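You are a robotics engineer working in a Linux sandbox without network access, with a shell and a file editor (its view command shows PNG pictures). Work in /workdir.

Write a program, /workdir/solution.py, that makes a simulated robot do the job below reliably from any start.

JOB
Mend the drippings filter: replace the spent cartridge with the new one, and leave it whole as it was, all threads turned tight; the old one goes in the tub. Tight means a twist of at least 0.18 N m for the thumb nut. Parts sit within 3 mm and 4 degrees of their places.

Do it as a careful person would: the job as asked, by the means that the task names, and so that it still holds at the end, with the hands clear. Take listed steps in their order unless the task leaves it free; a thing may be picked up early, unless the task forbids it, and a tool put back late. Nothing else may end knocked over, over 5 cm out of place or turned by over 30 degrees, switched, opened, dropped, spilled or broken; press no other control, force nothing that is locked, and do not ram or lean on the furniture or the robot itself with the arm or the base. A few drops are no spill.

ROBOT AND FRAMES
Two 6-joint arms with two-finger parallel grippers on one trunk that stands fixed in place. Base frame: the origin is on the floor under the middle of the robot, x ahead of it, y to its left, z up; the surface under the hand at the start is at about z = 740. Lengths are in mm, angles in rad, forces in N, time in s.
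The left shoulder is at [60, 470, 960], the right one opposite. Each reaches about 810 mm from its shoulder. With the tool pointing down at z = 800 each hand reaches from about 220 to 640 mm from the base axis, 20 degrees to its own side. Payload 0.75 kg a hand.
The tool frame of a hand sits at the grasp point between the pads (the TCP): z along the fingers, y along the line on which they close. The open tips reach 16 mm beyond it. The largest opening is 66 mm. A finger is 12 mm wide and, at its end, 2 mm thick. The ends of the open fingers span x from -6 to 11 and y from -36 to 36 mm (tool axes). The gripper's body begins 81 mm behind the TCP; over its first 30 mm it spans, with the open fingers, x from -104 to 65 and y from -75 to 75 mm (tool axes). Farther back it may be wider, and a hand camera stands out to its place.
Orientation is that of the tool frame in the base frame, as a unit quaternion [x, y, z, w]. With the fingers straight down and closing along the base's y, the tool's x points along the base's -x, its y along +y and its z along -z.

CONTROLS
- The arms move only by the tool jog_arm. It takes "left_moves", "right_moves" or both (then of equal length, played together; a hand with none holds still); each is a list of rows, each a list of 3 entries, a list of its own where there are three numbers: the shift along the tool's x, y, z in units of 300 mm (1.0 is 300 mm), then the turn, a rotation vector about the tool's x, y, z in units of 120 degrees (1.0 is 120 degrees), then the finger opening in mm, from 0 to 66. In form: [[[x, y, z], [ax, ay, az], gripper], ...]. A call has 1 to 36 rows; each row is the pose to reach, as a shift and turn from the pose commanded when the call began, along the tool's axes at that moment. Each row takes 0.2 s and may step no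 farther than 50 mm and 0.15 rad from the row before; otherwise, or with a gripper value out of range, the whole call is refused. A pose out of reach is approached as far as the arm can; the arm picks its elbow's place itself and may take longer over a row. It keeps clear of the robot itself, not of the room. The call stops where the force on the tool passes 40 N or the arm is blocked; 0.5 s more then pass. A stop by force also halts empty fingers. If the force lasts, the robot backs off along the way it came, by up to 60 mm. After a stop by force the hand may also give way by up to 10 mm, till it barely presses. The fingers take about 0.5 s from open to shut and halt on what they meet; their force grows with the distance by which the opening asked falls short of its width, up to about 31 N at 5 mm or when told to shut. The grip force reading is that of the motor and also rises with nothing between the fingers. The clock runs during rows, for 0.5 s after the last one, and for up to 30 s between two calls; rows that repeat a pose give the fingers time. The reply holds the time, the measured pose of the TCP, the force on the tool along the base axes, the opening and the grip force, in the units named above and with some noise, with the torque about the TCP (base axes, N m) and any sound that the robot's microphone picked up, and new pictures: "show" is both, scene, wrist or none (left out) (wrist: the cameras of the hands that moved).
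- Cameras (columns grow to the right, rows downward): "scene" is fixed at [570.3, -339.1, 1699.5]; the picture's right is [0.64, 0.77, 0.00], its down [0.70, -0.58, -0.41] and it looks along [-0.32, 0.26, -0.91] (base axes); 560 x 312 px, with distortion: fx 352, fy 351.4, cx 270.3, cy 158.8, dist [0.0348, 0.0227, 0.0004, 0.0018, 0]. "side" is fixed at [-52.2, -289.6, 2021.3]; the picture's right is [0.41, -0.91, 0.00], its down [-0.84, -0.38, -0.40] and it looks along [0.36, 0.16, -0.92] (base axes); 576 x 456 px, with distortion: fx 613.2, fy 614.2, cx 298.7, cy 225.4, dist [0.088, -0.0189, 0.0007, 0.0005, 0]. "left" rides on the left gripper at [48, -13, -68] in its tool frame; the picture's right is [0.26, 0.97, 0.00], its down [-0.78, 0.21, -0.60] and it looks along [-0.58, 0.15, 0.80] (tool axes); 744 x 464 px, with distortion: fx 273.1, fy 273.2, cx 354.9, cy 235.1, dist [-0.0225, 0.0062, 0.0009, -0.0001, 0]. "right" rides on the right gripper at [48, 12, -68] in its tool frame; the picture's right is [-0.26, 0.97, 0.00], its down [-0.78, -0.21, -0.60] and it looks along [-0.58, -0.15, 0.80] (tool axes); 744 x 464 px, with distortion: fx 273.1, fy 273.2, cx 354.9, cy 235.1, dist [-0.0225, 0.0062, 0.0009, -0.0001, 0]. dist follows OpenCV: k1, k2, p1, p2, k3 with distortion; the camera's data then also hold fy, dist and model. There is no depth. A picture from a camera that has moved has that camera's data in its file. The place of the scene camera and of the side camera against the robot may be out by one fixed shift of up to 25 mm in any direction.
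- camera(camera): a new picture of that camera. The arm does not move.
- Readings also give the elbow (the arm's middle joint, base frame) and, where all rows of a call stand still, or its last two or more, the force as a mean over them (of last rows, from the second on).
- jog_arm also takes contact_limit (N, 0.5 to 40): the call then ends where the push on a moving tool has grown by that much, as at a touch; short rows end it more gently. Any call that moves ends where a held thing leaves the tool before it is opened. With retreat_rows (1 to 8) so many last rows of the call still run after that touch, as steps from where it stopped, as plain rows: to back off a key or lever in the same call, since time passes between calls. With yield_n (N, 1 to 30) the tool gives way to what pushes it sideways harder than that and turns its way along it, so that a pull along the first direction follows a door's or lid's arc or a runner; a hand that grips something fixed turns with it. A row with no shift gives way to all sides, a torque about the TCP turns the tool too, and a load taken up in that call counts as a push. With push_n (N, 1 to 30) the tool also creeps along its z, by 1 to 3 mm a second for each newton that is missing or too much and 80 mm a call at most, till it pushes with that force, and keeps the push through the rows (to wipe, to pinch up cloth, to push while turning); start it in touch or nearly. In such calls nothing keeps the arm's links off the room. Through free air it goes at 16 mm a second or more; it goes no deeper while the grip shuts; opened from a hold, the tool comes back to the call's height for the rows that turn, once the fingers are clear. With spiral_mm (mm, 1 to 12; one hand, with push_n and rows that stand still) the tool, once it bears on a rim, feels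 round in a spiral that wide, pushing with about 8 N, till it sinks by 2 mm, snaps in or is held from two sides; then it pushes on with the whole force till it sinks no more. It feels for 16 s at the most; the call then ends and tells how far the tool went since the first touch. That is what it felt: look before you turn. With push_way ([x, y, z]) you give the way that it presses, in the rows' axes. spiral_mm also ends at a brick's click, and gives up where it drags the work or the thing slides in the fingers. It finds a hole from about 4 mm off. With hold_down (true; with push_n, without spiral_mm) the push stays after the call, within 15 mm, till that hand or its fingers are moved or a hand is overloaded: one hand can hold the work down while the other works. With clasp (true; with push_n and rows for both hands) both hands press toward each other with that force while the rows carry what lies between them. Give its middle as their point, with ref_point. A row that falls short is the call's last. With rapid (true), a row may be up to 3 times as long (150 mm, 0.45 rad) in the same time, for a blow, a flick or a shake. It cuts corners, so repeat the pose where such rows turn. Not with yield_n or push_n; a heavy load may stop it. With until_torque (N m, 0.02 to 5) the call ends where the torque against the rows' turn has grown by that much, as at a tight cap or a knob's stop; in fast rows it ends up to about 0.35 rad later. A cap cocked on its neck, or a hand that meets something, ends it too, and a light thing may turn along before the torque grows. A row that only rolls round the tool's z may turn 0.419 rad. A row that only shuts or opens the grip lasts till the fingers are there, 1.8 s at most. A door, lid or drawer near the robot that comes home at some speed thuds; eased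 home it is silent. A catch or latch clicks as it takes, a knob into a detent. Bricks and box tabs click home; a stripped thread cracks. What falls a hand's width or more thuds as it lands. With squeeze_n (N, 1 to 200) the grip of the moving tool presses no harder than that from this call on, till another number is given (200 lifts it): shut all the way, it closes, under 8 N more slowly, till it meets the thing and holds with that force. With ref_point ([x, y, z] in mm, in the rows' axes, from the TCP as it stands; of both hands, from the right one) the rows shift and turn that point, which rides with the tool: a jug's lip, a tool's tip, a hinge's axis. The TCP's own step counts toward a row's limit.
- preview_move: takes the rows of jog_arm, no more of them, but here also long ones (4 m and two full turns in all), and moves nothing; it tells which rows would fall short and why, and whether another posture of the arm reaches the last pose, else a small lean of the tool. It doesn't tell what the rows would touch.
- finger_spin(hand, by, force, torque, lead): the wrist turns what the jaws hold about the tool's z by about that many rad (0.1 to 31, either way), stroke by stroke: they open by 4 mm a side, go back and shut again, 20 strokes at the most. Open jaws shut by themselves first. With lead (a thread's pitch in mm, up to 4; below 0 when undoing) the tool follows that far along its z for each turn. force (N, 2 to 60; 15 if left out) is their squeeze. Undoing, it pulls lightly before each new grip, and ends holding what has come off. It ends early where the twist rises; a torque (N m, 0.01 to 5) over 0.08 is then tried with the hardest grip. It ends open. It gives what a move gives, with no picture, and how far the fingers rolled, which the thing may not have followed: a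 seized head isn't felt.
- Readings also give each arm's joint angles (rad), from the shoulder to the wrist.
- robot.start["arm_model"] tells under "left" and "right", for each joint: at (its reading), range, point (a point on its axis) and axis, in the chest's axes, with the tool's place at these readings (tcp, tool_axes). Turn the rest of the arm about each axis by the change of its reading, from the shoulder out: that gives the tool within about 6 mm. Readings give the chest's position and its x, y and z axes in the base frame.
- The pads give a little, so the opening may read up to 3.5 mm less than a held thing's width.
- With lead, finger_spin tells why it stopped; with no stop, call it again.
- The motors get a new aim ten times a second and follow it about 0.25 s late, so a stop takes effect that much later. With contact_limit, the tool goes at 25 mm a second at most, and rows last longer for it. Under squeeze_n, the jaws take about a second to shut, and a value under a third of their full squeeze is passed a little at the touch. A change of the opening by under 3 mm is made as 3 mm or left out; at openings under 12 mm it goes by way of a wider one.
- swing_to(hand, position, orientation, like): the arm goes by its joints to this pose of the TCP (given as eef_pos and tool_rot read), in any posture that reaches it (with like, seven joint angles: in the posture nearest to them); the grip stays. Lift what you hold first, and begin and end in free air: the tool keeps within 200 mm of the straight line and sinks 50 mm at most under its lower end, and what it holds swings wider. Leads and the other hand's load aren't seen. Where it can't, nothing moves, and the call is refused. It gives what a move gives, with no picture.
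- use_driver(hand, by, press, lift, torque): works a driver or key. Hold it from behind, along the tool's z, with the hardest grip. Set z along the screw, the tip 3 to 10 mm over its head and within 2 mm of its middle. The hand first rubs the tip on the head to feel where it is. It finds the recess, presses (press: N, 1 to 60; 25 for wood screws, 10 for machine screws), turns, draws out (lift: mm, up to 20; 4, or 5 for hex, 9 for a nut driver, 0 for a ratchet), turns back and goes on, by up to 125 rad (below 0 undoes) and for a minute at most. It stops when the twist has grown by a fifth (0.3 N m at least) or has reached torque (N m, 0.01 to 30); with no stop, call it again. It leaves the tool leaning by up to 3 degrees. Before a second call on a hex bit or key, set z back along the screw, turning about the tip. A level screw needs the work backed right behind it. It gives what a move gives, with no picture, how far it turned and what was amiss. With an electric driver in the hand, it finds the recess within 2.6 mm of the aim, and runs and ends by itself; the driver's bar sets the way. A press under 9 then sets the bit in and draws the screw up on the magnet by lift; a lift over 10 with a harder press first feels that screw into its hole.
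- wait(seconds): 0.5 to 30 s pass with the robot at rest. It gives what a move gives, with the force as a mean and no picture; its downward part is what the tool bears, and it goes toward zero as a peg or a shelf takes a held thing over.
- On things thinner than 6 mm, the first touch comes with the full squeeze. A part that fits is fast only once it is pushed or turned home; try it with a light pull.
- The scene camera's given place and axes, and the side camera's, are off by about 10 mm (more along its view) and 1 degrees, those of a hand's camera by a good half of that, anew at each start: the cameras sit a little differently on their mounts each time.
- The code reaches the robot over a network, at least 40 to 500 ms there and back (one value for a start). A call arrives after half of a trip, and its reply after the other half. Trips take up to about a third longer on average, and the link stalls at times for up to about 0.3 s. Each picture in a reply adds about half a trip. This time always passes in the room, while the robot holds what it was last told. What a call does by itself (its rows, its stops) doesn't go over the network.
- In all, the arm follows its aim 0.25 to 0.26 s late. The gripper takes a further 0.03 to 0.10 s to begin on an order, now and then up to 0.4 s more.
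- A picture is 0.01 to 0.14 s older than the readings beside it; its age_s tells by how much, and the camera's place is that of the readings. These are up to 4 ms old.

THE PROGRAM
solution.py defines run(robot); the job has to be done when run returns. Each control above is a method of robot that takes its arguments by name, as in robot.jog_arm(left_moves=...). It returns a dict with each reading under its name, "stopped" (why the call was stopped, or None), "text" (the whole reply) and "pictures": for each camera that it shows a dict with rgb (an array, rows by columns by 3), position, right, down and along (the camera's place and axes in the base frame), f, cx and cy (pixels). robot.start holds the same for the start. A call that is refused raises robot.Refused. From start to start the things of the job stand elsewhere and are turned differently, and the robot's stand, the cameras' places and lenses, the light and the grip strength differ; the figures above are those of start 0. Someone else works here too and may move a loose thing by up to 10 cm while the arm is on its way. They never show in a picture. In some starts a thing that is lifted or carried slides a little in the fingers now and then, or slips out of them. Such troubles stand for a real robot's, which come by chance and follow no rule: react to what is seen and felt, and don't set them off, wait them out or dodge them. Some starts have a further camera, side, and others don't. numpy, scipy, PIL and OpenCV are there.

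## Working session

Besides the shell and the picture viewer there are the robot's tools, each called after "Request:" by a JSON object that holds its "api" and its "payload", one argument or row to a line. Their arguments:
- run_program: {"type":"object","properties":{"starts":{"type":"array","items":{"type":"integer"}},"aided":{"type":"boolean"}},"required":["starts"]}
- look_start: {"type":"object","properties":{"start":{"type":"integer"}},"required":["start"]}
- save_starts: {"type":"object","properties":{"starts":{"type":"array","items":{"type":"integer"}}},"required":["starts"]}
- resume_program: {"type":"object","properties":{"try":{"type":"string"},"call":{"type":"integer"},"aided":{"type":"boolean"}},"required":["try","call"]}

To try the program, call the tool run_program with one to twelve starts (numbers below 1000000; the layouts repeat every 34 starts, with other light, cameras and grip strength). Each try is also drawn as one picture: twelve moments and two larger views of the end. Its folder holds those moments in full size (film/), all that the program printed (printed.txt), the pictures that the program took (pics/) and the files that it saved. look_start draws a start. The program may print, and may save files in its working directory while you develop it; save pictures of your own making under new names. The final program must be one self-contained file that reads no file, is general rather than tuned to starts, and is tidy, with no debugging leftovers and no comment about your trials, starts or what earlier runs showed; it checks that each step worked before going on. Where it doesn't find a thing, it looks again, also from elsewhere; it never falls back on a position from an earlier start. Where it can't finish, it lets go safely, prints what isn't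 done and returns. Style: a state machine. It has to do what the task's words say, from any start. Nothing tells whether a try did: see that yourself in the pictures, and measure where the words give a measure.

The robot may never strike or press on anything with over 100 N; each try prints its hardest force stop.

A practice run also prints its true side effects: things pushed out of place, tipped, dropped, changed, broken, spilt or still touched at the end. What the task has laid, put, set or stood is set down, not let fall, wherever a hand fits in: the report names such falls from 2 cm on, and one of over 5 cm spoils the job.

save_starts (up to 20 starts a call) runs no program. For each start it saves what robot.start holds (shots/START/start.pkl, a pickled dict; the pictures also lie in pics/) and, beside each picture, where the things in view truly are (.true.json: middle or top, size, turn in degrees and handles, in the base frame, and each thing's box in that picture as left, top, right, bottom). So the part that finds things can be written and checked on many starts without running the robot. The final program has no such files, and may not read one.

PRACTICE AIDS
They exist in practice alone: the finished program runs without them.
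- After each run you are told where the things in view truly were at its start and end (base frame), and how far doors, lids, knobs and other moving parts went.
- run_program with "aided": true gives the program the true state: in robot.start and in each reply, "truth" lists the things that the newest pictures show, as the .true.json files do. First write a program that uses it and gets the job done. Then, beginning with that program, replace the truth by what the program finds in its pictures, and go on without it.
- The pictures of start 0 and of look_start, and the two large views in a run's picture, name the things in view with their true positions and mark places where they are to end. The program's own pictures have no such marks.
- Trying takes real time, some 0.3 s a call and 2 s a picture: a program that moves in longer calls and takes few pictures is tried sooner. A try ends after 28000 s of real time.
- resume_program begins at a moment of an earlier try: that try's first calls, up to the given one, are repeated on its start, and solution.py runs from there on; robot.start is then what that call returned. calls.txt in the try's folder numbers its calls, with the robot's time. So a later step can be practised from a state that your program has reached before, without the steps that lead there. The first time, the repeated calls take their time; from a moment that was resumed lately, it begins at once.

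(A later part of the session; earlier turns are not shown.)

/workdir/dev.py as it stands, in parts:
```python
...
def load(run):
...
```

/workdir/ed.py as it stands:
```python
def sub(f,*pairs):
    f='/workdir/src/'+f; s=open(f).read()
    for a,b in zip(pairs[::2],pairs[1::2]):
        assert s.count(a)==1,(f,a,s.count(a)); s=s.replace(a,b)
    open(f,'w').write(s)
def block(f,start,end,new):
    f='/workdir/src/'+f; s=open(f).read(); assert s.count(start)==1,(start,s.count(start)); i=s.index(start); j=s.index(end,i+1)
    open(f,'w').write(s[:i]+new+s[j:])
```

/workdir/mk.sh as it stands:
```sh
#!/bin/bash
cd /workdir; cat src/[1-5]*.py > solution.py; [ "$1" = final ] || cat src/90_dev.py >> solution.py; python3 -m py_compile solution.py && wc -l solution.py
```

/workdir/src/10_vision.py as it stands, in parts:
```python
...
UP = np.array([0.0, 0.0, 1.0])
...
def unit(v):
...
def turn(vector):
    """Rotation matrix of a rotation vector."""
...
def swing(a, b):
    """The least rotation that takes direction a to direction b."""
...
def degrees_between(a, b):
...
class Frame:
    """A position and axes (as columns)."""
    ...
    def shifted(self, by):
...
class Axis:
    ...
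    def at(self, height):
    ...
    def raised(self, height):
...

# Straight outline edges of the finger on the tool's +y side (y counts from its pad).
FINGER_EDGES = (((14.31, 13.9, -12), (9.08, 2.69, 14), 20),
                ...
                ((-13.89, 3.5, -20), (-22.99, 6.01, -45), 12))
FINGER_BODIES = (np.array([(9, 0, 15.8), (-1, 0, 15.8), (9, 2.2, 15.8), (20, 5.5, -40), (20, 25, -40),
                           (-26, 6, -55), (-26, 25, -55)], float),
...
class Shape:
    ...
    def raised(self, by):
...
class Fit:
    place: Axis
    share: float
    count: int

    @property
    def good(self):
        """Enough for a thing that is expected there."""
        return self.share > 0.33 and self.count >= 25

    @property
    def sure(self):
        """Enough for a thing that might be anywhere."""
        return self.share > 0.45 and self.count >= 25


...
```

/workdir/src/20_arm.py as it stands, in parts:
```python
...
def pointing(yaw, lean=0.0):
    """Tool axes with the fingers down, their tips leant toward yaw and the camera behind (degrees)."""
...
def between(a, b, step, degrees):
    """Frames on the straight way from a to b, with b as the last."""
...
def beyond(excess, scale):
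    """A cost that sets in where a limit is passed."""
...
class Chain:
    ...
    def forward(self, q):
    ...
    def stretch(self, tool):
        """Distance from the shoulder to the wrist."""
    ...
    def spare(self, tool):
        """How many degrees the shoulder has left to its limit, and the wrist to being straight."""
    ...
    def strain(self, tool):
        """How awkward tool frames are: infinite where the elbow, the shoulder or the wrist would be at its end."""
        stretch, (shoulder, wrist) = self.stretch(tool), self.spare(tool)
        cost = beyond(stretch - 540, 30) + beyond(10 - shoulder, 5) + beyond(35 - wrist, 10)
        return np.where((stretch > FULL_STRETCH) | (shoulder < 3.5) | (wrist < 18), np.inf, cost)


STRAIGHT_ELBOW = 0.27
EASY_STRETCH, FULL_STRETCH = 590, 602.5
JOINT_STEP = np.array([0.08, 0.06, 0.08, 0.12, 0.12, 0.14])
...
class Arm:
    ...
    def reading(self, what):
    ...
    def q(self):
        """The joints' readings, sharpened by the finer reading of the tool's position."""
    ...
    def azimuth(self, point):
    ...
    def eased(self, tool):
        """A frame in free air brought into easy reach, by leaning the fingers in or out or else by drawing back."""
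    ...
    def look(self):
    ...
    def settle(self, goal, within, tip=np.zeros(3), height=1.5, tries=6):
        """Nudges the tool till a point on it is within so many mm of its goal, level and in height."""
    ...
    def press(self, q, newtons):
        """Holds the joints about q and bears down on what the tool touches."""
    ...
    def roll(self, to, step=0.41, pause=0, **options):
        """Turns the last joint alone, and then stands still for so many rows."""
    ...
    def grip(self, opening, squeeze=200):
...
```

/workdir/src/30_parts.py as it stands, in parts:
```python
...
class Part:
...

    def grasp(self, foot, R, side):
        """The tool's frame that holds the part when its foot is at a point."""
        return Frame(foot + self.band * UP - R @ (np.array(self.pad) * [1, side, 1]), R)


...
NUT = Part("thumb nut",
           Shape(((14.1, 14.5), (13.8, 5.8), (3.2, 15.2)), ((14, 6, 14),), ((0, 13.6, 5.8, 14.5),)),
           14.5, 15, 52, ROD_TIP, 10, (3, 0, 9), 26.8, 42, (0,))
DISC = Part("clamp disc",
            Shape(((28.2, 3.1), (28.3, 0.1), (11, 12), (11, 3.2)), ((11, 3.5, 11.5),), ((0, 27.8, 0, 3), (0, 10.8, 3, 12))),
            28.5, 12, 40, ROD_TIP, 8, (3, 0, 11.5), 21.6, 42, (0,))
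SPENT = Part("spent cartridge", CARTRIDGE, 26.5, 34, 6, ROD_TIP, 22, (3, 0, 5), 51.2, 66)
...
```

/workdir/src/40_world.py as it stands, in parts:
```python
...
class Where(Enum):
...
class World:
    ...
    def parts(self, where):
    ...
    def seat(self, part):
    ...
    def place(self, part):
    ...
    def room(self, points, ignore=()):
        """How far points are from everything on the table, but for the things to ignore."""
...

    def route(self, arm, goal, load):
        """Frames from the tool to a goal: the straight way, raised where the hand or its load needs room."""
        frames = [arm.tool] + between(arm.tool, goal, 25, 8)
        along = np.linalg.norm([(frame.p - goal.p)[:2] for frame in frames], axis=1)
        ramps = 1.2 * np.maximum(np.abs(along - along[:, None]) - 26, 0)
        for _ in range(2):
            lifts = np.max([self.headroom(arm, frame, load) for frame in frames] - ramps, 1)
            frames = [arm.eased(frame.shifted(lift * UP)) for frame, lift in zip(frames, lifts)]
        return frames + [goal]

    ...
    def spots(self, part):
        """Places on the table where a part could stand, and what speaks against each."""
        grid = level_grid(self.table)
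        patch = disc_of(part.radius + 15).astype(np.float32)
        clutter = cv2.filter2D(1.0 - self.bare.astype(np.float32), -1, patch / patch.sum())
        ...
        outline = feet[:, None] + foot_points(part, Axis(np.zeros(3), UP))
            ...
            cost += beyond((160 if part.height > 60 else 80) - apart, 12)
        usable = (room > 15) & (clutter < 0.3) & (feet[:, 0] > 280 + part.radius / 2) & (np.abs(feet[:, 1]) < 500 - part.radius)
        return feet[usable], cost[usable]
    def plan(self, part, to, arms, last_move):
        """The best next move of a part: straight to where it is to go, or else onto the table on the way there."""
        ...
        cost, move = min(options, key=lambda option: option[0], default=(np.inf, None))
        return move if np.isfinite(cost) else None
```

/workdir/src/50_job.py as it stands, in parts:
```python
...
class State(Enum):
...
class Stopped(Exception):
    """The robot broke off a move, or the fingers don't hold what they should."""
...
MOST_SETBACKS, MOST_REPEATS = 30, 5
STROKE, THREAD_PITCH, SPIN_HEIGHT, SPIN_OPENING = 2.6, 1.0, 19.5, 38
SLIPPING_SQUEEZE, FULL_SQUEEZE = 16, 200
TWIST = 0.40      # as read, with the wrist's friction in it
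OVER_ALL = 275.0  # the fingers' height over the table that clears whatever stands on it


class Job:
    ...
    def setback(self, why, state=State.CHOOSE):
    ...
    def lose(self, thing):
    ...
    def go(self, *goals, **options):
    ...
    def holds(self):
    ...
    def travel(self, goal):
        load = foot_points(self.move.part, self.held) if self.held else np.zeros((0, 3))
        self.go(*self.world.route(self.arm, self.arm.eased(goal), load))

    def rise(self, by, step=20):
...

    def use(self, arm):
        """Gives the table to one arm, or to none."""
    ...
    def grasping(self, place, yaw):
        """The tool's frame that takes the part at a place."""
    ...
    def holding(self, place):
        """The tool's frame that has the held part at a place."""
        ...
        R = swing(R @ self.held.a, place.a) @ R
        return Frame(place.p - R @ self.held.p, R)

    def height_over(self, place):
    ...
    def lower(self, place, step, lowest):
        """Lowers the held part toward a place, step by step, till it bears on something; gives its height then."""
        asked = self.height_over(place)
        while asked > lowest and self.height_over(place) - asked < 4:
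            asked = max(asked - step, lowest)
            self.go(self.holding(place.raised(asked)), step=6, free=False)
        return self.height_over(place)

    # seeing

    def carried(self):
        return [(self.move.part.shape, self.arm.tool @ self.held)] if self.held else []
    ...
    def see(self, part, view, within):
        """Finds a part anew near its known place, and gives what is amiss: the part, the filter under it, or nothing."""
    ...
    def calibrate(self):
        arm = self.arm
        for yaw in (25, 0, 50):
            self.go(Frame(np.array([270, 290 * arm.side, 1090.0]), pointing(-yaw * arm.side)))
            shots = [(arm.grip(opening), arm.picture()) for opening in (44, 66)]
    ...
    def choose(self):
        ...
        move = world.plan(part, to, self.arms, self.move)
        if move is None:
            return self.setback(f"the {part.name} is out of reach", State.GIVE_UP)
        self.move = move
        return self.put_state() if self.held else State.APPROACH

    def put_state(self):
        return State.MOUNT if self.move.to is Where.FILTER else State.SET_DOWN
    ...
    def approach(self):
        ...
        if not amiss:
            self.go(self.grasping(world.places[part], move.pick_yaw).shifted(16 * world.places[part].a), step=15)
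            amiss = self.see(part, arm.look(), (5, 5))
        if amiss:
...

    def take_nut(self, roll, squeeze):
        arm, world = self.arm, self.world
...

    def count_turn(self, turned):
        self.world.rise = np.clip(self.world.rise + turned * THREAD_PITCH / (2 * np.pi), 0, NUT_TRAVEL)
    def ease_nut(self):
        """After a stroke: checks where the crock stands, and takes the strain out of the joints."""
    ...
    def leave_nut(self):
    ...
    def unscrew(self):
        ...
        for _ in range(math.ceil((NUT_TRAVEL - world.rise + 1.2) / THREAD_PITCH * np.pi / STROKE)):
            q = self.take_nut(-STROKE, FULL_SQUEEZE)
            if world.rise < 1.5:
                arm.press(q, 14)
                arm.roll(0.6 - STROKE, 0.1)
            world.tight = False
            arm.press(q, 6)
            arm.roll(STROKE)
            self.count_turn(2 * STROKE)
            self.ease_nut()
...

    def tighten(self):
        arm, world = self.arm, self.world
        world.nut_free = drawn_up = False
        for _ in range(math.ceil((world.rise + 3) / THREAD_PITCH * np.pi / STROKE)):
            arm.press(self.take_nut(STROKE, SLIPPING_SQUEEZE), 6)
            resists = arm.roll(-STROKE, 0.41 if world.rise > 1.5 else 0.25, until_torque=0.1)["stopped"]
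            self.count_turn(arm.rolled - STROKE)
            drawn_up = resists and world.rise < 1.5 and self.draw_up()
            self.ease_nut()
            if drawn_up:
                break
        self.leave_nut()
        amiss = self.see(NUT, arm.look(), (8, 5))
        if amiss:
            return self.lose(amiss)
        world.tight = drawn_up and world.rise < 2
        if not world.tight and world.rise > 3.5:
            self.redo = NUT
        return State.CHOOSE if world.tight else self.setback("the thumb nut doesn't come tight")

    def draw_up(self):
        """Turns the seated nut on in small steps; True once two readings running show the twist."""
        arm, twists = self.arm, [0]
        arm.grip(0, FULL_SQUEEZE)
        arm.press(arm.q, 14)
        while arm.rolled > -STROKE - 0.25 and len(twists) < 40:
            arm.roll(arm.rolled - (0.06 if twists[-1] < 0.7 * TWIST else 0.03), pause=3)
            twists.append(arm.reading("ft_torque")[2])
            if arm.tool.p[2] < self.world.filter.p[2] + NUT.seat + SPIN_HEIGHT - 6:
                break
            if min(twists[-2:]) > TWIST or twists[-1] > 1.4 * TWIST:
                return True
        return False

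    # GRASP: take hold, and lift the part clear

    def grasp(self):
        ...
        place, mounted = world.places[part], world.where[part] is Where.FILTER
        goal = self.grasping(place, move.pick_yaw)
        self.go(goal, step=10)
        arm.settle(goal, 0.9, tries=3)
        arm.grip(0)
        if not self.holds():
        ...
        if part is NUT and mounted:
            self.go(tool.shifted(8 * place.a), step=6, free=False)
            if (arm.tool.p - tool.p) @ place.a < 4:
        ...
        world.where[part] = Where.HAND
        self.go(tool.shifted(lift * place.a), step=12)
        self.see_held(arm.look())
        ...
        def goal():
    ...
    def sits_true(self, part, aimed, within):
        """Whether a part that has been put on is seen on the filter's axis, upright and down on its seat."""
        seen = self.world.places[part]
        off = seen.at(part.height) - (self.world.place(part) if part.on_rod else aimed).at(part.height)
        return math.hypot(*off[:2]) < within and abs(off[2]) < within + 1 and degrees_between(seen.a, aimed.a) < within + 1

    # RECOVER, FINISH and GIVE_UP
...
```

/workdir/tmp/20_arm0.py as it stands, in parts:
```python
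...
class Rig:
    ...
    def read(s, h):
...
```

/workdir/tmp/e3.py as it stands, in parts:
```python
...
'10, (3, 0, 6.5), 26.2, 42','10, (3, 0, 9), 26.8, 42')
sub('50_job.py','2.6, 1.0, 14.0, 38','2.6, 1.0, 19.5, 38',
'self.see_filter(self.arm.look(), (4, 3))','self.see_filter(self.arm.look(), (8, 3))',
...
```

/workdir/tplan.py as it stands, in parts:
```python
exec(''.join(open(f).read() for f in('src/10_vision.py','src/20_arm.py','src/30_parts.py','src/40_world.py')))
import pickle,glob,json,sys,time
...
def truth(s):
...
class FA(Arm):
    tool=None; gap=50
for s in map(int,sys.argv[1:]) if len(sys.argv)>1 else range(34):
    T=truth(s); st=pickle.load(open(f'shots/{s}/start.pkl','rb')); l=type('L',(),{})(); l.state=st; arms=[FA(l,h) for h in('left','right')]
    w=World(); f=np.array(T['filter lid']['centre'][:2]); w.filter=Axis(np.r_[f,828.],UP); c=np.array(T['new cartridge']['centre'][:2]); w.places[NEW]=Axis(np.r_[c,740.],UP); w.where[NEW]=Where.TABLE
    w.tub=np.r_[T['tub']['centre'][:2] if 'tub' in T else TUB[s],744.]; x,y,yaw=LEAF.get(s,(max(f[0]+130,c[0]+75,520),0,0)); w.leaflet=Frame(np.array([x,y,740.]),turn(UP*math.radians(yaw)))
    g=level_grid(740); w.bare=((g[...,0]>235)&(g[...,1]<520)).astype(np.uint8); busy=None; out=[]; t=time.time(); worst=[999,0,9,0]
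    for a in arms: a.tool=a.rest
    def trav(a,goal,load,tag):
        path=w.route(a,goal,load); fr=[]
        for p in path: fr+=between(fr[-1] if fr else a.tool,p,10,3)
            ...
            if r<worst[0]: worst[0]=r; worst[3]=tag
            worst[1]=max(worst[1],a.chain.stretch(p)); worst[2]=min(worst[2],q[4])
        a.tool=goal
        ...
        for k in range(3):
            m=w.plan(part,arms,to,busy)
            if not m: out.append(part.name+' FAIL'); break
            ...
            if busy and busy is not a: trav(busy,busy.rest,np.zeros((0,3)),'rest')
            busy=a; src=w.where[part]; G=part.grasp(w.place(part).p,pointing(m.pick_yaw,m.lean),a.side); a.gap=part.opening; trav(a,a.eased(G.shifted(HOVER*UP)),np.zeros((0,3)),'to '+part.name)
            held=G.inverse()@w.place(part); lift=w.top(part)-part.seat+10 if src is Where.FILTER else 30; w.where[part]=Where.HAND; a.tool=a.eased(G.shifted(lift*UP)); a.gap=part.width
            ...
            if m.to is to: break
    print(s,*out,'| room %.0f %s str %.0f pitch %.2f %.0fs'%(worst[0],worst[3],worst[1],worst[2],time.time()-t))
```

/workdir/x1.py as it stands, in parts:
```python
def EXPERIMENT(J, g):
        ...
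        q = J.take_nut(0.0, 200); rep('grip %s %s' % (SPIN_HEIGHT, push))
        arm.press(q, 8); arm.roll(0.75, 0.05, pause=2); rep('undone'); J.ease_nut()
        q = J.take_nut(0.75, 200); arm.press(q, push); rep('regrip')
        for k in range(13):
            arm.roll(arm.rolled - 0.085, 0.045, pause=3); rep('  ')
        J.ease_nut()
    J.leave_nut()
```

```bash
cd /workdir && cp -r src tmp/src_ctx5 && cat > tmp/e5.py <<'E'
import sys; sys.path.insert(0,'/workdir')
from ed import *
sub('50_job.py',
'''STROKE, THREAD_PITCH, SPIN_HEIGHT, SPIN_OPENING = 2.6, 1.0, 19.5, 38
SLIPPING_SQUEEZE, FULL_SQUEEZE = 16, 200
TWIST = 0.40      # as read, with the wrist's friction in it
OVER_ALL = 275.0  # the fingers' height over the table that clears whatever stands on it
''','''STROKE, THREAD_PITCH, SPIN_HEIGHT, SPIN_OPENING = 2.6, 1.0, 18.5, 42
SLIPPING_SQUEEZE, FULL_SQUEEZE = 16, 200
TIGHT, AMPLE = 0.26, 0.33  # twists as read, with the wrist's friction in them
OVER_ALL = 275.0           # the fingers' height over the table that clears whatever stands on it
''',
'''        self.go(*self.world.route(self.arm, self.arm.eased(goal), load))
''','''        self.go(*self.world.route(self.arm, self.arm.eased(goal), load, bool(self.held) and self.move.part.shallow))
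''',
'''    def use(self, arm):''','''    def close_in(self, goal):
        """Brings the open fingers down round a part, from right over it."""
        above = self.arm.tool.p[2] - goal.p[2]
        if above > 5:
            self.arm.settle(goal.shifted(above * UP), 2.5, height=4, tries=3)
            self.go(goal, step=10)
        self.arm.settle(goal, 0.9, tries=3)

    def use(self, arm):''',
'''        asked = self.height_over(place)
        while asked > lowest and self.height_over(place) - asked < 4:
            asked = max(asked - step, lowest)
            self.go(self.holding(place.raised(asked)), step=6, free=False)
        return self.height_over(place)
''','''        asked = self.height_over(place)
        while asked > lowest and self.height_over(place) - asked < 4:
            asked, before = max(asked - step, lowest), self.arm.push
            self.go(self.holding(place.raised(asked)), step=6, free=False)
            if self.arm.push > max(15, before + 8):
                break
        return self.height_over(place)
''',
'''        goal = self.grasping(place, move.pick_yaw)
        self.go(goal, step=10)
        arm.settle(goal, 0.9, tries=3)
''','''        self.close_in(self.grasping(place, move.pick_yaw))
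''',
'''        seen = self.world.places[part]
        off = seen.at(part.height) - (self.world.place(part) if part.on_rod else aimed).at(part.height)
        return math.hypot(*off[:2]) < within and abs(off[2]) < within + 1 and degrees_between(seen.a, aimed.a) < within + 1
''','''        seen, guided = self.world.places[part], min(part.entry - part.seat, part.height)
        off = seen.at(guided) - (self.world.place(part) if part.on_rod else aimed).at(guided)
        return math.hypot(*off[:2]) < within and abs(off[2]) < within + 1 and degrees_between(seen.a, UP) < within + 1
''',
'''        if move is None:
            return self.setback(f"the {part.name} is out of reach", State.GIVE_UP)
        self.move = move
''','''        if move is None:
            move = None if self.held else world.make_room(part, self.arms, self.move)
            if self.setback(f"the {part.name} is out of reach") is State.GIVE_UP or move is None:
                return State.GIVE_UP
        self.move = move
''')
block('50_job.py','    def take_nut(','    def count_turn(','''    def take_nut(self, roll, squeeze, inward=0.0):
        """Grips the nut with the last joint at an angle; the nut lies so many mm toward the pads' middle."""
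        arm, world = self.arm, self.world
        arm.grip(SPIN_OPENING)
        arm.roll(roll)
        R = swing(arm.tool.R[:, 2], -UP) @ arm.tool.R
        self.close_in(Frame(world.filter.p + (world.seat(NUT) + SPIN_HEIGHT) * UP - inward * R[:, 0], R))
        arm.grip(0, squeeze)
        if not self.holds():
            raise Stopped("the fingers missed the thumb nut")
        return arm.q

''')
sub('50_job.py','''            if world.rise < 1.5:
                arm.press(q, 14)
                arm.roll(0.6 - STROKE, 0.1)
            world.tight = False
            arm.press(q, 6)
            arm.roll(STROKE)
''','''            arm.press(q, 8)
            if world.rise < 1.5:
                arm.roll(0.6 - STROKE, 0.1)
            world.tight = False
            arm.roll(STROKE)
''','arm.press(q, 8)\n            if world','arm.press(q, 7)\n            if world')
sub('50_job.py','''            q = self.take_nut(-STROKE, FULL_SQUEEZE)
            arm.press(q, 7)
''','''            arm.press(self.take_nut(-STROKE, FULL_SQUEEZE), 7)
''')
block('50_job.py','    def tighten(self):','    # GRASP: take hold','''    def tighten(self):
        arm, world = self.arm, self.world
        world.nut_free = resists = False
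        while world.rise > (1.5 if resists else 0):
            arm.press(self.take_nut(STROKE, SLIPPING_SQUEEZE), 6)
            resists = arm.roll(-STROKE, 0.41 if world.rise > 1.5 else 0.25, until_torque=0.1)["stopped"]
            self.count_turn(min(arm.rolled - STROKE, -1.5))
            self.ease_nut()
        drawn_up = any(self.draw_up(roll) for roll in (STROKE, STROKE - 0.8, STROKE))
        self.leave_nut()
        amiss = self.see(NUT, arm.look(), (8, 5))
        if amiss:
            return self.lose(amiss)
        world.tight = drawn_up and world.rise < 2
        if not world.tight and world.rise > 3.5:
            self.redo = NUT
        return State.CHOOSE if world.tight else self.setback("the thumb nut doesn't come tight")

    def draw_up(self, roll):
        """Turns the seated nut on in small steps, but not for long where the pads slip; True if it read tight twice."""
        arm, twist, tight, steps = self.arm, 0.0, 0, 9
        arm.press(self.take_nut(roll, FULL_SQUEEZE, 1.0), 9)
        lowest = self.world.filter.p[2] + NUT.seat + SPIN_HEIGHT - 5
        while steps and arm.rolled > -STROKE and arm.tool.p[2] > lowest:
            arm.roll(arm.rolled - (0.15 if twist < 0.12 and not tight else 0.05), 0.05, pause=3)
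            twist = arm.reading("ft_torque")[2]
            tight += twist >= TIGHT
            steps -= tight > 0
            if tight >= (2 if twist >= AMPLE else 5):
                break
        self.ease_nut()
        return tight >= 2

''')
sub('20_arm.py','''    @property
    def tool(self):''','''    @property
    def push(self):
        """The upward force on the tool, with the joints' friction in it."""
        return self.reading("wrist_force")[2]

    @property
    def tool(self):''')
sub('30_parts.py','''    def grasp(self, foot, R, side):''','''    @property
    def shallow(self):
        """Whether the fingertips reach so little below the part's top that it is best carried low, over bare table."""
        return self.height - self.band + TIP - self.pad[2] < 10

    def grasp(self, foot, R, side):''','(3, 0, 9), 26.8, 42,','(3, 0, 9), 26.8, 48,','(3, 0, 11.5), 21.6','(3.5, 0, 11.5), 21.6')
sub('10_vision.py','''# Straight outline edges of''','''TIP = 15.8  # how far the fingertips reach beyond the TCP

# Straight outline edges of''','[(9, 0, 15.8), (-1, 0, 15.8), (9, 2.2, 15.8),','[(9, 0, TIP), (-1, 0, TIP), (9, 2.2, TIP),')
sub('40_world.py','''    def route(self, arm, goal, load):
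        """Frames from the tool to a goal: the straight way, raised where the hand or its load needs room."""
        frames = [arm.tool] + between(arm.tool, goal, 25, 8)
''','''    def route(self, arm, goal, load, low):
        """Frames from the tool to a goal: the straight or the low way, raised where the hand or its load needs room."""
        frames = [arm.tool] + between(arm.tool, goal, 25, 8)
        if low:
            frames = [frame.shifted((min(frames[0].p[2], goal.p[2]) - frame.p[2]) * UP) for frame in frames]
''','''        usable = (room > 15)''','''        if part.shallow:
            way = feet[:, None] + np.linspace(0, 1, 16)[:, None] * (self.filter.p - feet)[:, None] * [1, 1, 0]
            cost += beyond(part.radius + 15 - self.room(way, (part, Where.FILTER)).min(1), 20)
        usable = (room > 15)''',
'''        return move if np.isfinite(cost) else None
''','''        return move if np.isfinite(cost) else None

    def make_room(self, part, arms, last_move):
        """A move that takes the nearest other part on the table out of the way of one that can't be got at."""
        others = [other for other in self.parts(Where.TABLE) if other is not part]
        apart = [np.linalg.norm((self.places[other].p - self.place(part).p)[:2]) - other.radius for other in others]
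        return self.plan(others[np.argmin(apart)], Where.TABLE, arms, last_move) if min(apart, default=np.inf) < 130 else None
''')
E
python3 tmp/e5.py && ./mk.sh && python3 - <<'E'
s=open('/workdir/tplan.py').read()
s=s.replace("m=w.plan(part,arms,to,busy)","m=w.plan(part,to,arms,last)").replace("busy=None;","busy=last=None;").replace("busy=a; src","busy=a; last=m; src")
s=s.replace("def trav(a,goal,load,tag):\n        path=w.route(a,goal,load)","def trav(a,goal,load,tag):\n        path=w.route(a,goal,load,tag=='with clamp disc')")
s=s.replace("worst=[999,0,9,0]","worst=[999,0,9,0,99,99]").replace("worst[2]=min(worst[2],q[4])","worst[2]=min(worst[2],q[4]); worst[4]=min(worst[4],a.chain.spare(p)[0])\n            if tag=='with clamp disc': worst[5]=min(worst[5],w.room(np.r_[p.p[:2],740][None],(DISC,Where.FILTER))[0])")
s=s.replace("pitch %.2f %.0fs'%(worst[0],worst[3],worst[1],worst[2],time.time()-t)","pitch %.2f sh %.0f corr %.0f'%(worst[0],worst[3],worst[1],worst[2],worst[4],worst[5])")
s=s.replace("print(s,*out,","print(s,*[o for o in out if 'dis' in o or 'FAIL' in o],len(out),")
open('/workdir/tplan.py','w').write(s)
E
nproc; (for k in 0 1 2 3; do python3 tplan.py $(seq $k 4 33) > tmp/tp$k.txt 2>&1 & done; wait); cat tmp/tp?.txt | sort -n
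```

```text
1836 solution.py
2
0 dis:L0(296,-40) dis:L0 12 | room 9 rest str 590 pitch 0.64 sh 15 corr 96
1 dis:L0(488,456) dis:L0 12 | room 4 to clamp disc str 590 pitch 0.53 sh 16 corr 2
2 dis:L0(600,456) dis:L0 12 | room 9 rest str 583 pitch 0.62 sh 20 corr -28
3 dis:L0(488,456) dis:L0 12 | room 9 rest str 583 pitch 0.34 sh 16 corr 25
4 dis:L0(344,136) dis:L0 12 | room 4 to clamp disc str 589 pitch 0.53 sh 21 corr 99
5 dis:R0(456,-56) dis:R0 12 | room 9 rest str 585 pitch 0.82 sh 12 corr 67
6 dis:L0(296,-40) dis:L0 12 | room 9 rest str 583 pitch 0.61 sh 15 corr 96
7 dis:L0(296,248) dis:L0 12 | room 9 rest str 584 pitch 0.63 sh 23 corr 70
8 dis:L0(376,168) dis:L0 12 | room 4 to clamp disc str 590 pitch 0.65 sh 21 corr 81
9 dis:L0(600,328) dis:L0 13 | room 4 to clamp disc str 573 pitch 0.60 sh 13 corr 29
10 dis:L0(600,392) dis:L0 14 | room 4 to clamp disc str 588 pitch 0.70 sh 8 corr 16
11 dis:R0(504,-152) dis:R0 12 | room 4 to clamp disc str 589 pitch 0.58 sh 12 corr 59
12 dis:L0(296,-8) dis:L0 13 | room 4 to clamp disc str 577 pitch 0.63 sh 12 corr 69
13 dis:L0(504,120) dis:L0 12 | room 9 rest str 572 pitch 0.66 sh 14 corr 49
14 dis:L0(424,184) dis:L0 12 | room 9 rest str 580 pitch 0.63 sh 26 corr 51
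15 dis:L0(616,344) dis:L0 12 | room 9 rest str 590 pitch 0.69 sh 12 corr 16
16 dis:L0(392,-8) dis:L0 12 | room 4 to clamp disc str 587 pitch 0.70 sh 8 corr 82
17 dis:R0(328,-152) dis:R0 12 | room 4 to clamp disc str 586 pitch 0.62 sh 25 corr 96
18 dis:L0(296,-40) dis:L0 12 | room 4 to clamp disc str 586 pitch 0.65 sh 13 corr 99
19 dis:R0(312,-312) dis:R0 12 | room 5 to clamp disc str 590 pitch 0.58 sh 21 corr 10
20 dis:L0(456,152) dis:L0 12 | room 9 rest str 572 pitch 0.70 sh 16 corr 57
21 dis:L0(504,456) dis:L0 12 | room 9 rest str 590 pitch 0.39 sh 21 corr 4
22 dis:L0(376,456) dis:L0 12 | room 9 rest str 588 pitch 0.35 sh 15 corr 17
23 dis:L0(616,424) dis:L0 12 | room 9 rest str 564 pitch 0.42 sh 16 corr 7
24 dis:R0(296,-200) dis:R0 12 | room 4 to clamp disc str 578 pitch 0.70 sh 17 corr 65
25 dis:L0(296,-56) dis:L0 12 | room 9 rest str 585 pitch 0.35 sh 10 corr 99
26 dis:R0(296,-120) dis:R0 12 | room 4 to clamp disc str 590 pitch 0.51 sh 11 corr 75
27 dis:L0(488,392) dis:L0 12 | room 9 rest str 575 pitch 0.62 sh 25 corr -1
28 dis:L0(296,-24) dis:L0 12 | room 9 rest str 581 pitch 0.65 sh 15 corr 66
29 dis:L0(296,152) dis:L0 12 | room 4 to clamp disc str 590 pitch 0.61 sh 21 corr 59
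30 dis:L0(376,424) dis:L0 12 | room 9 rest str 590 pitch 0.52 sh 18 corr 21
31 dis:L0(360,424) dis:L0 12 | room 9 rest str 581 pitch 0.60 sh 11 corr 15
32 dis:L0(440,456) dis:L0 12 | room 9 rest str 590 pitch 0.34 sh 18 corr 6
33 clamp disc FAIL clamp disc FAIL 12 | room 8 to spent cartridge str 590 pitch 0.63 sh 21 corr 99
```

```bash
cd /workdir && cat > t19.py <<'E'
src=open('tplan.py').read(); exec(src[:src.index('for s in map')])
for s in range(34):
    T=truth(s); st=pickle.load(open(f'shots/{s}/start.pkl','rb')); l=type('L',(),{})(); l.state=st; arms=[FA(l,h) for h in('left','right')]
    f=np.r_[T['filter lid']['centre'][:2],828.]; out=[]
    for part in (NUT,DISC):
        best=min((a.chain.stretch(part.grasp(f+part.seat*UP,pointing(a.azimuth(f)+o,0),a.side)),a.name,o) for a in arms for o in (0,40,70))
        out.append('%.1f %s %d'%best)
    if float(out[1].split()[0])>560: print(s,f,out, [np.round(a.chain.shoulder) for a in arms], round(arms[0].chain.upper+arms[0].chain.fore,1))
E
python3 t19.py; ls -d runs/*start33; grep -h "world\|APPROACH" runs/*start33/log.txt | head
```

```text
1 [489.  89. 828.] ['591.4 left 70', '589.0 left 70'] [array([ 60., 470., 960.]), array([  60., -470.,  960.])] 605.9
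3 [412.  47. 828.] ['568.6 left 70', '566.1 left 70'] [array([ 60., 470., 960.]), array([  60., -470.,  960.])] 605.9
6 [431.  64. 828.] ['568.5 left 70', '565.9 left 70'] [array([ 60., 470., 960.]), array([  60., -470.,  960.])] 605.8
21 [446.  56. 828.] ['583.9 left 70', '581.4 left 70'] [array([ 60., 470., 960.]), array([  60., -470.,  960.])] 605.8
26 [455. -54. 828.] ['591.1 right 70', '588.7 right 70'] [array([ 60., 470., 960.]), array([  60., -470.,  960.])] 605.9
29 [410.  28. 828.] ['581.8 left 70', '579.4 left 70'] [array([ 60., 470., 960.]), array([  60., -470.,  960.])] 605.9
30 [458.  64. 828.] ['586.4 left 70', '583.9 left 70'] [array([ 60., 470., 960.]), array([  60., -470.,  960.])] 605.8
31 [421.  59. 828.] ['565.7 left 70', '563.2 left 70'] [array([ 60., 470., 960.]), array([  60., -470.,  960.])] 605.9
32 [432.  55. 828.] ['575.1 left 70', '572.6 left 70'] [array([ 60., 470., 960.]), array([  60., -470.,  960.])] 606.0
33 [414.   9. 828.] ['598.6 left 70', '596.2 left 70'] [array([ 60., 470., 960.]), array([  60., -470.,  960.])] 605.9
runs/020_start33
```

```bash
cd /workdir && cat > t20.py <<'E'
src=open('tplan.py').read(); exec(src[:src.index('for s in map')])
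st=pickle.load(open(f'shots/33/start.pkl','rb')); l=type('L',(),{})(); l.state=st; a=FA(l,'left'); c=a.chain
print(c.range.round(2).tolist(),c.hand,c.upper,c.fore)
for e in (0,0.1,0.2,0.23,0.27,0.35,0.45,0.5,0.6):
    q=a.q.copy(); q[2]=e; print(e,round(c.stretch(c.forward(q)),1))
E
python3 t20.py; grep -l "out of reach" runs/*/log.txt; grep -h "out of reach" runs/0[12]*/log.txt | cut -c1-330 | head -5; cat runs/020_start33/printed.txt | head -20
```

```text
[[-3.05, 3.05], [-1.82, 1.22], [0.03, 3.11], [-3.05, 3.05], [-1.83, 2.2], [-3.05, 3.05]] 199.7458635366449 305.87652737665235 300.031681660454
0 602.9
0.1 605.1
0.2 605.8
0.23 605.7
0.27 605.3
0.35 604.0
0.45 600.9
0.5 598.8
0.6 593.4
runs/011_start0/log.txt
runs/012_start0/log.txt
runs/023_start0/log.txt
runs/026_start1/log.txt
62 l {left_moves: 9} t 172.9 at [357.  111.1 896.7] z [ 24.9 -30.2] F [7.2, -8.6, -4.0] Tz -0.02 gap 65.9 0.0  ["left hand out of reach, approached as far as the arm can: row 9 (row 9: the arm cant take that pose from this posture; short by 3.0 mm and 0.017 rad)", stops so far: 1, the hardest at 40 N]
68 l {left_moves: 9} t 182.5 at [384.2  65.2 893. ] z [-2.7 -4.4] F [-9.9, 13.2, -1.4] Tz 0.01 gap 65.9 0.0  [left hand out of reach, approached as far as the arm can: row 8 (row 8: joint 4 at its end (1 is at the shoulder); short by 3.0 mm and 0.07 rad), stops so far: 1, the hardest at 40 N]
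50 l {left_moves: 23} t 166.5 at [352.4 113.3 885.5] z [ 24.  -30.8] F [6.4, -9.4, -4.9] Tz -0.04 gap 65.9 0.1  ["left hand out of reach, approached as far as the arm can: row 17 (row 17: the arm cant take that pose from this posture; short by 4.0 mm and 0.017 rad)"]
52 l {left_moves: 22} t 172.1 at [343.2 116.8 873.5] z [ 22.2 -29.8] F [-0.5, 3.2, 2.5] Tz -0.06 gap 65.9 0.1  ["left hand out of reach, approached as far as the arm can: row 18 (row 18: the arm cant take that pose from this posture; short by 3.0 mm and 0.017 rad)"]
54 l {left_moves: 9} t 174.1 at [343.  116.7 873.2] z [ 22.2 -29.9] F [-0.4, 3.4, 2.7] Tz -0.08 gap 65.9 0.0  ["left hand out of reach, approached as far as the arm can: row 1 (row 1: the arm cant take that pose from this posture; short by 8.0 mm and 0.07 rad)"]
```

```bash
cd /workdir && cat > tmp/e6.py <<'E'
import sys; sys.path.insert(0,'/workdir')
from ed import *
sub('20_arm.py','''        cost = beyond(stretch - 540, 30) + beyond(10 - shoulder, 5) + beyond(35 - wrist, 10)
        return np.where((stretch > FULL_STRETCH) | (shoulder < 3.5) | (wrist < 18), np.inf, cost)
''','''        cost = beyond(stretch - 540, 30) + beyond(stretch - FULL_STRETCH, 2)
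        cost += beyond(10 - shoulder, 5) + beyond(35 - wrist, 10)
        return np.where((stretch > FULL_STRETCH + 16) | (shoulder < 3.5) | (wrist < 18), np.inf, cost)
''','EASY_STRETCH, FULL_STRETCH = 590, 602.5','EASY_STRETCH, FULL_STRETCH = 590, 600.5',
'''    # seeing

    def picture''','''    def reachable(self, tool, tip=np.zeros(3)):
        """A frame leant outward about a point that rides with the tool, by as little as brings it within reach."""
        pivot = tool.p + tool.R @ tip
        lean = max(0, self.chain.stretch(tool) - FULL_STRETCH) / self.chain.hand
        R = turn(np.cross(unit((pivot - self.chain.shoulder) * [1, 1, 0]), UP) * lean)
        return Frame(pivot + R @ (tool.p - pivot), R @ tool.R)

    # seeing

    def picture''')
sub('50_job.py','''            self.arm.settle(goal.shifted(above * UP), 2.5, height=4, tries=3)
            self.go(goal, step=10)
        self.arm.settle(goal, 0.9, tries=3)
''','''            arm.settle(arm.reachable(goal.shifted(above * UP)), 2.5, height=4, tries=3)
            self.go(arm.reachable(goal), step=10)
        arm.settle(arm.reachable(goal), 0.9, tries=3)
''','''        above = self.arm.tool.p[2] - goal.p[2]
''','''        arm = self.arm
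        above = arm.tool.p[2] - goal.p[2]
''',
'''        return Frame(place.p - R @ self.held.p, R)
''','''        return self.arm.reachable(Frame(place.p - R @ self.held.p, R), self.held.p)
''',
'''            self.go(self.grasping(world.places[part], move.pick_yaw).shifted(16 * world.places[part].a), step=15)
''','''            self.go(arm.reachable(self.grasping(world.places[part].raised(16), move.pick_yaw)), step=15)
''',
'''            self.go(tool.shifted(8 * place.a), step=6, free=False)''','''            self.go(arm.reachable(tool.shifted(8 * place.a)), step=6, free=False)''',
'''        self.go(tool.shifted(lift * place.a), step=12)''','''        self.go(arm.reachable(tool.shifted(lift * place.a), self.held.p), step=12)''')
E
python3 tmp/e6.py && ./mk.sh && python3 tplan.py 33 1 26
```

```text
1845 solution.py
33 dis:L0(296,136) dis:L0 12 | room 9 rest str 590 pitch 0.63 sh 21 corr 60
1 dis:L0(488,456) dis:L0 12 | room 4 to clamp disc str 590 pitch 0.53 sh 16 corr 2
26 dis:R0(296,-120) dis:R0 12 | room 4 to clamp disc str 590 pitch 0.51 sh 11 corr 75
```

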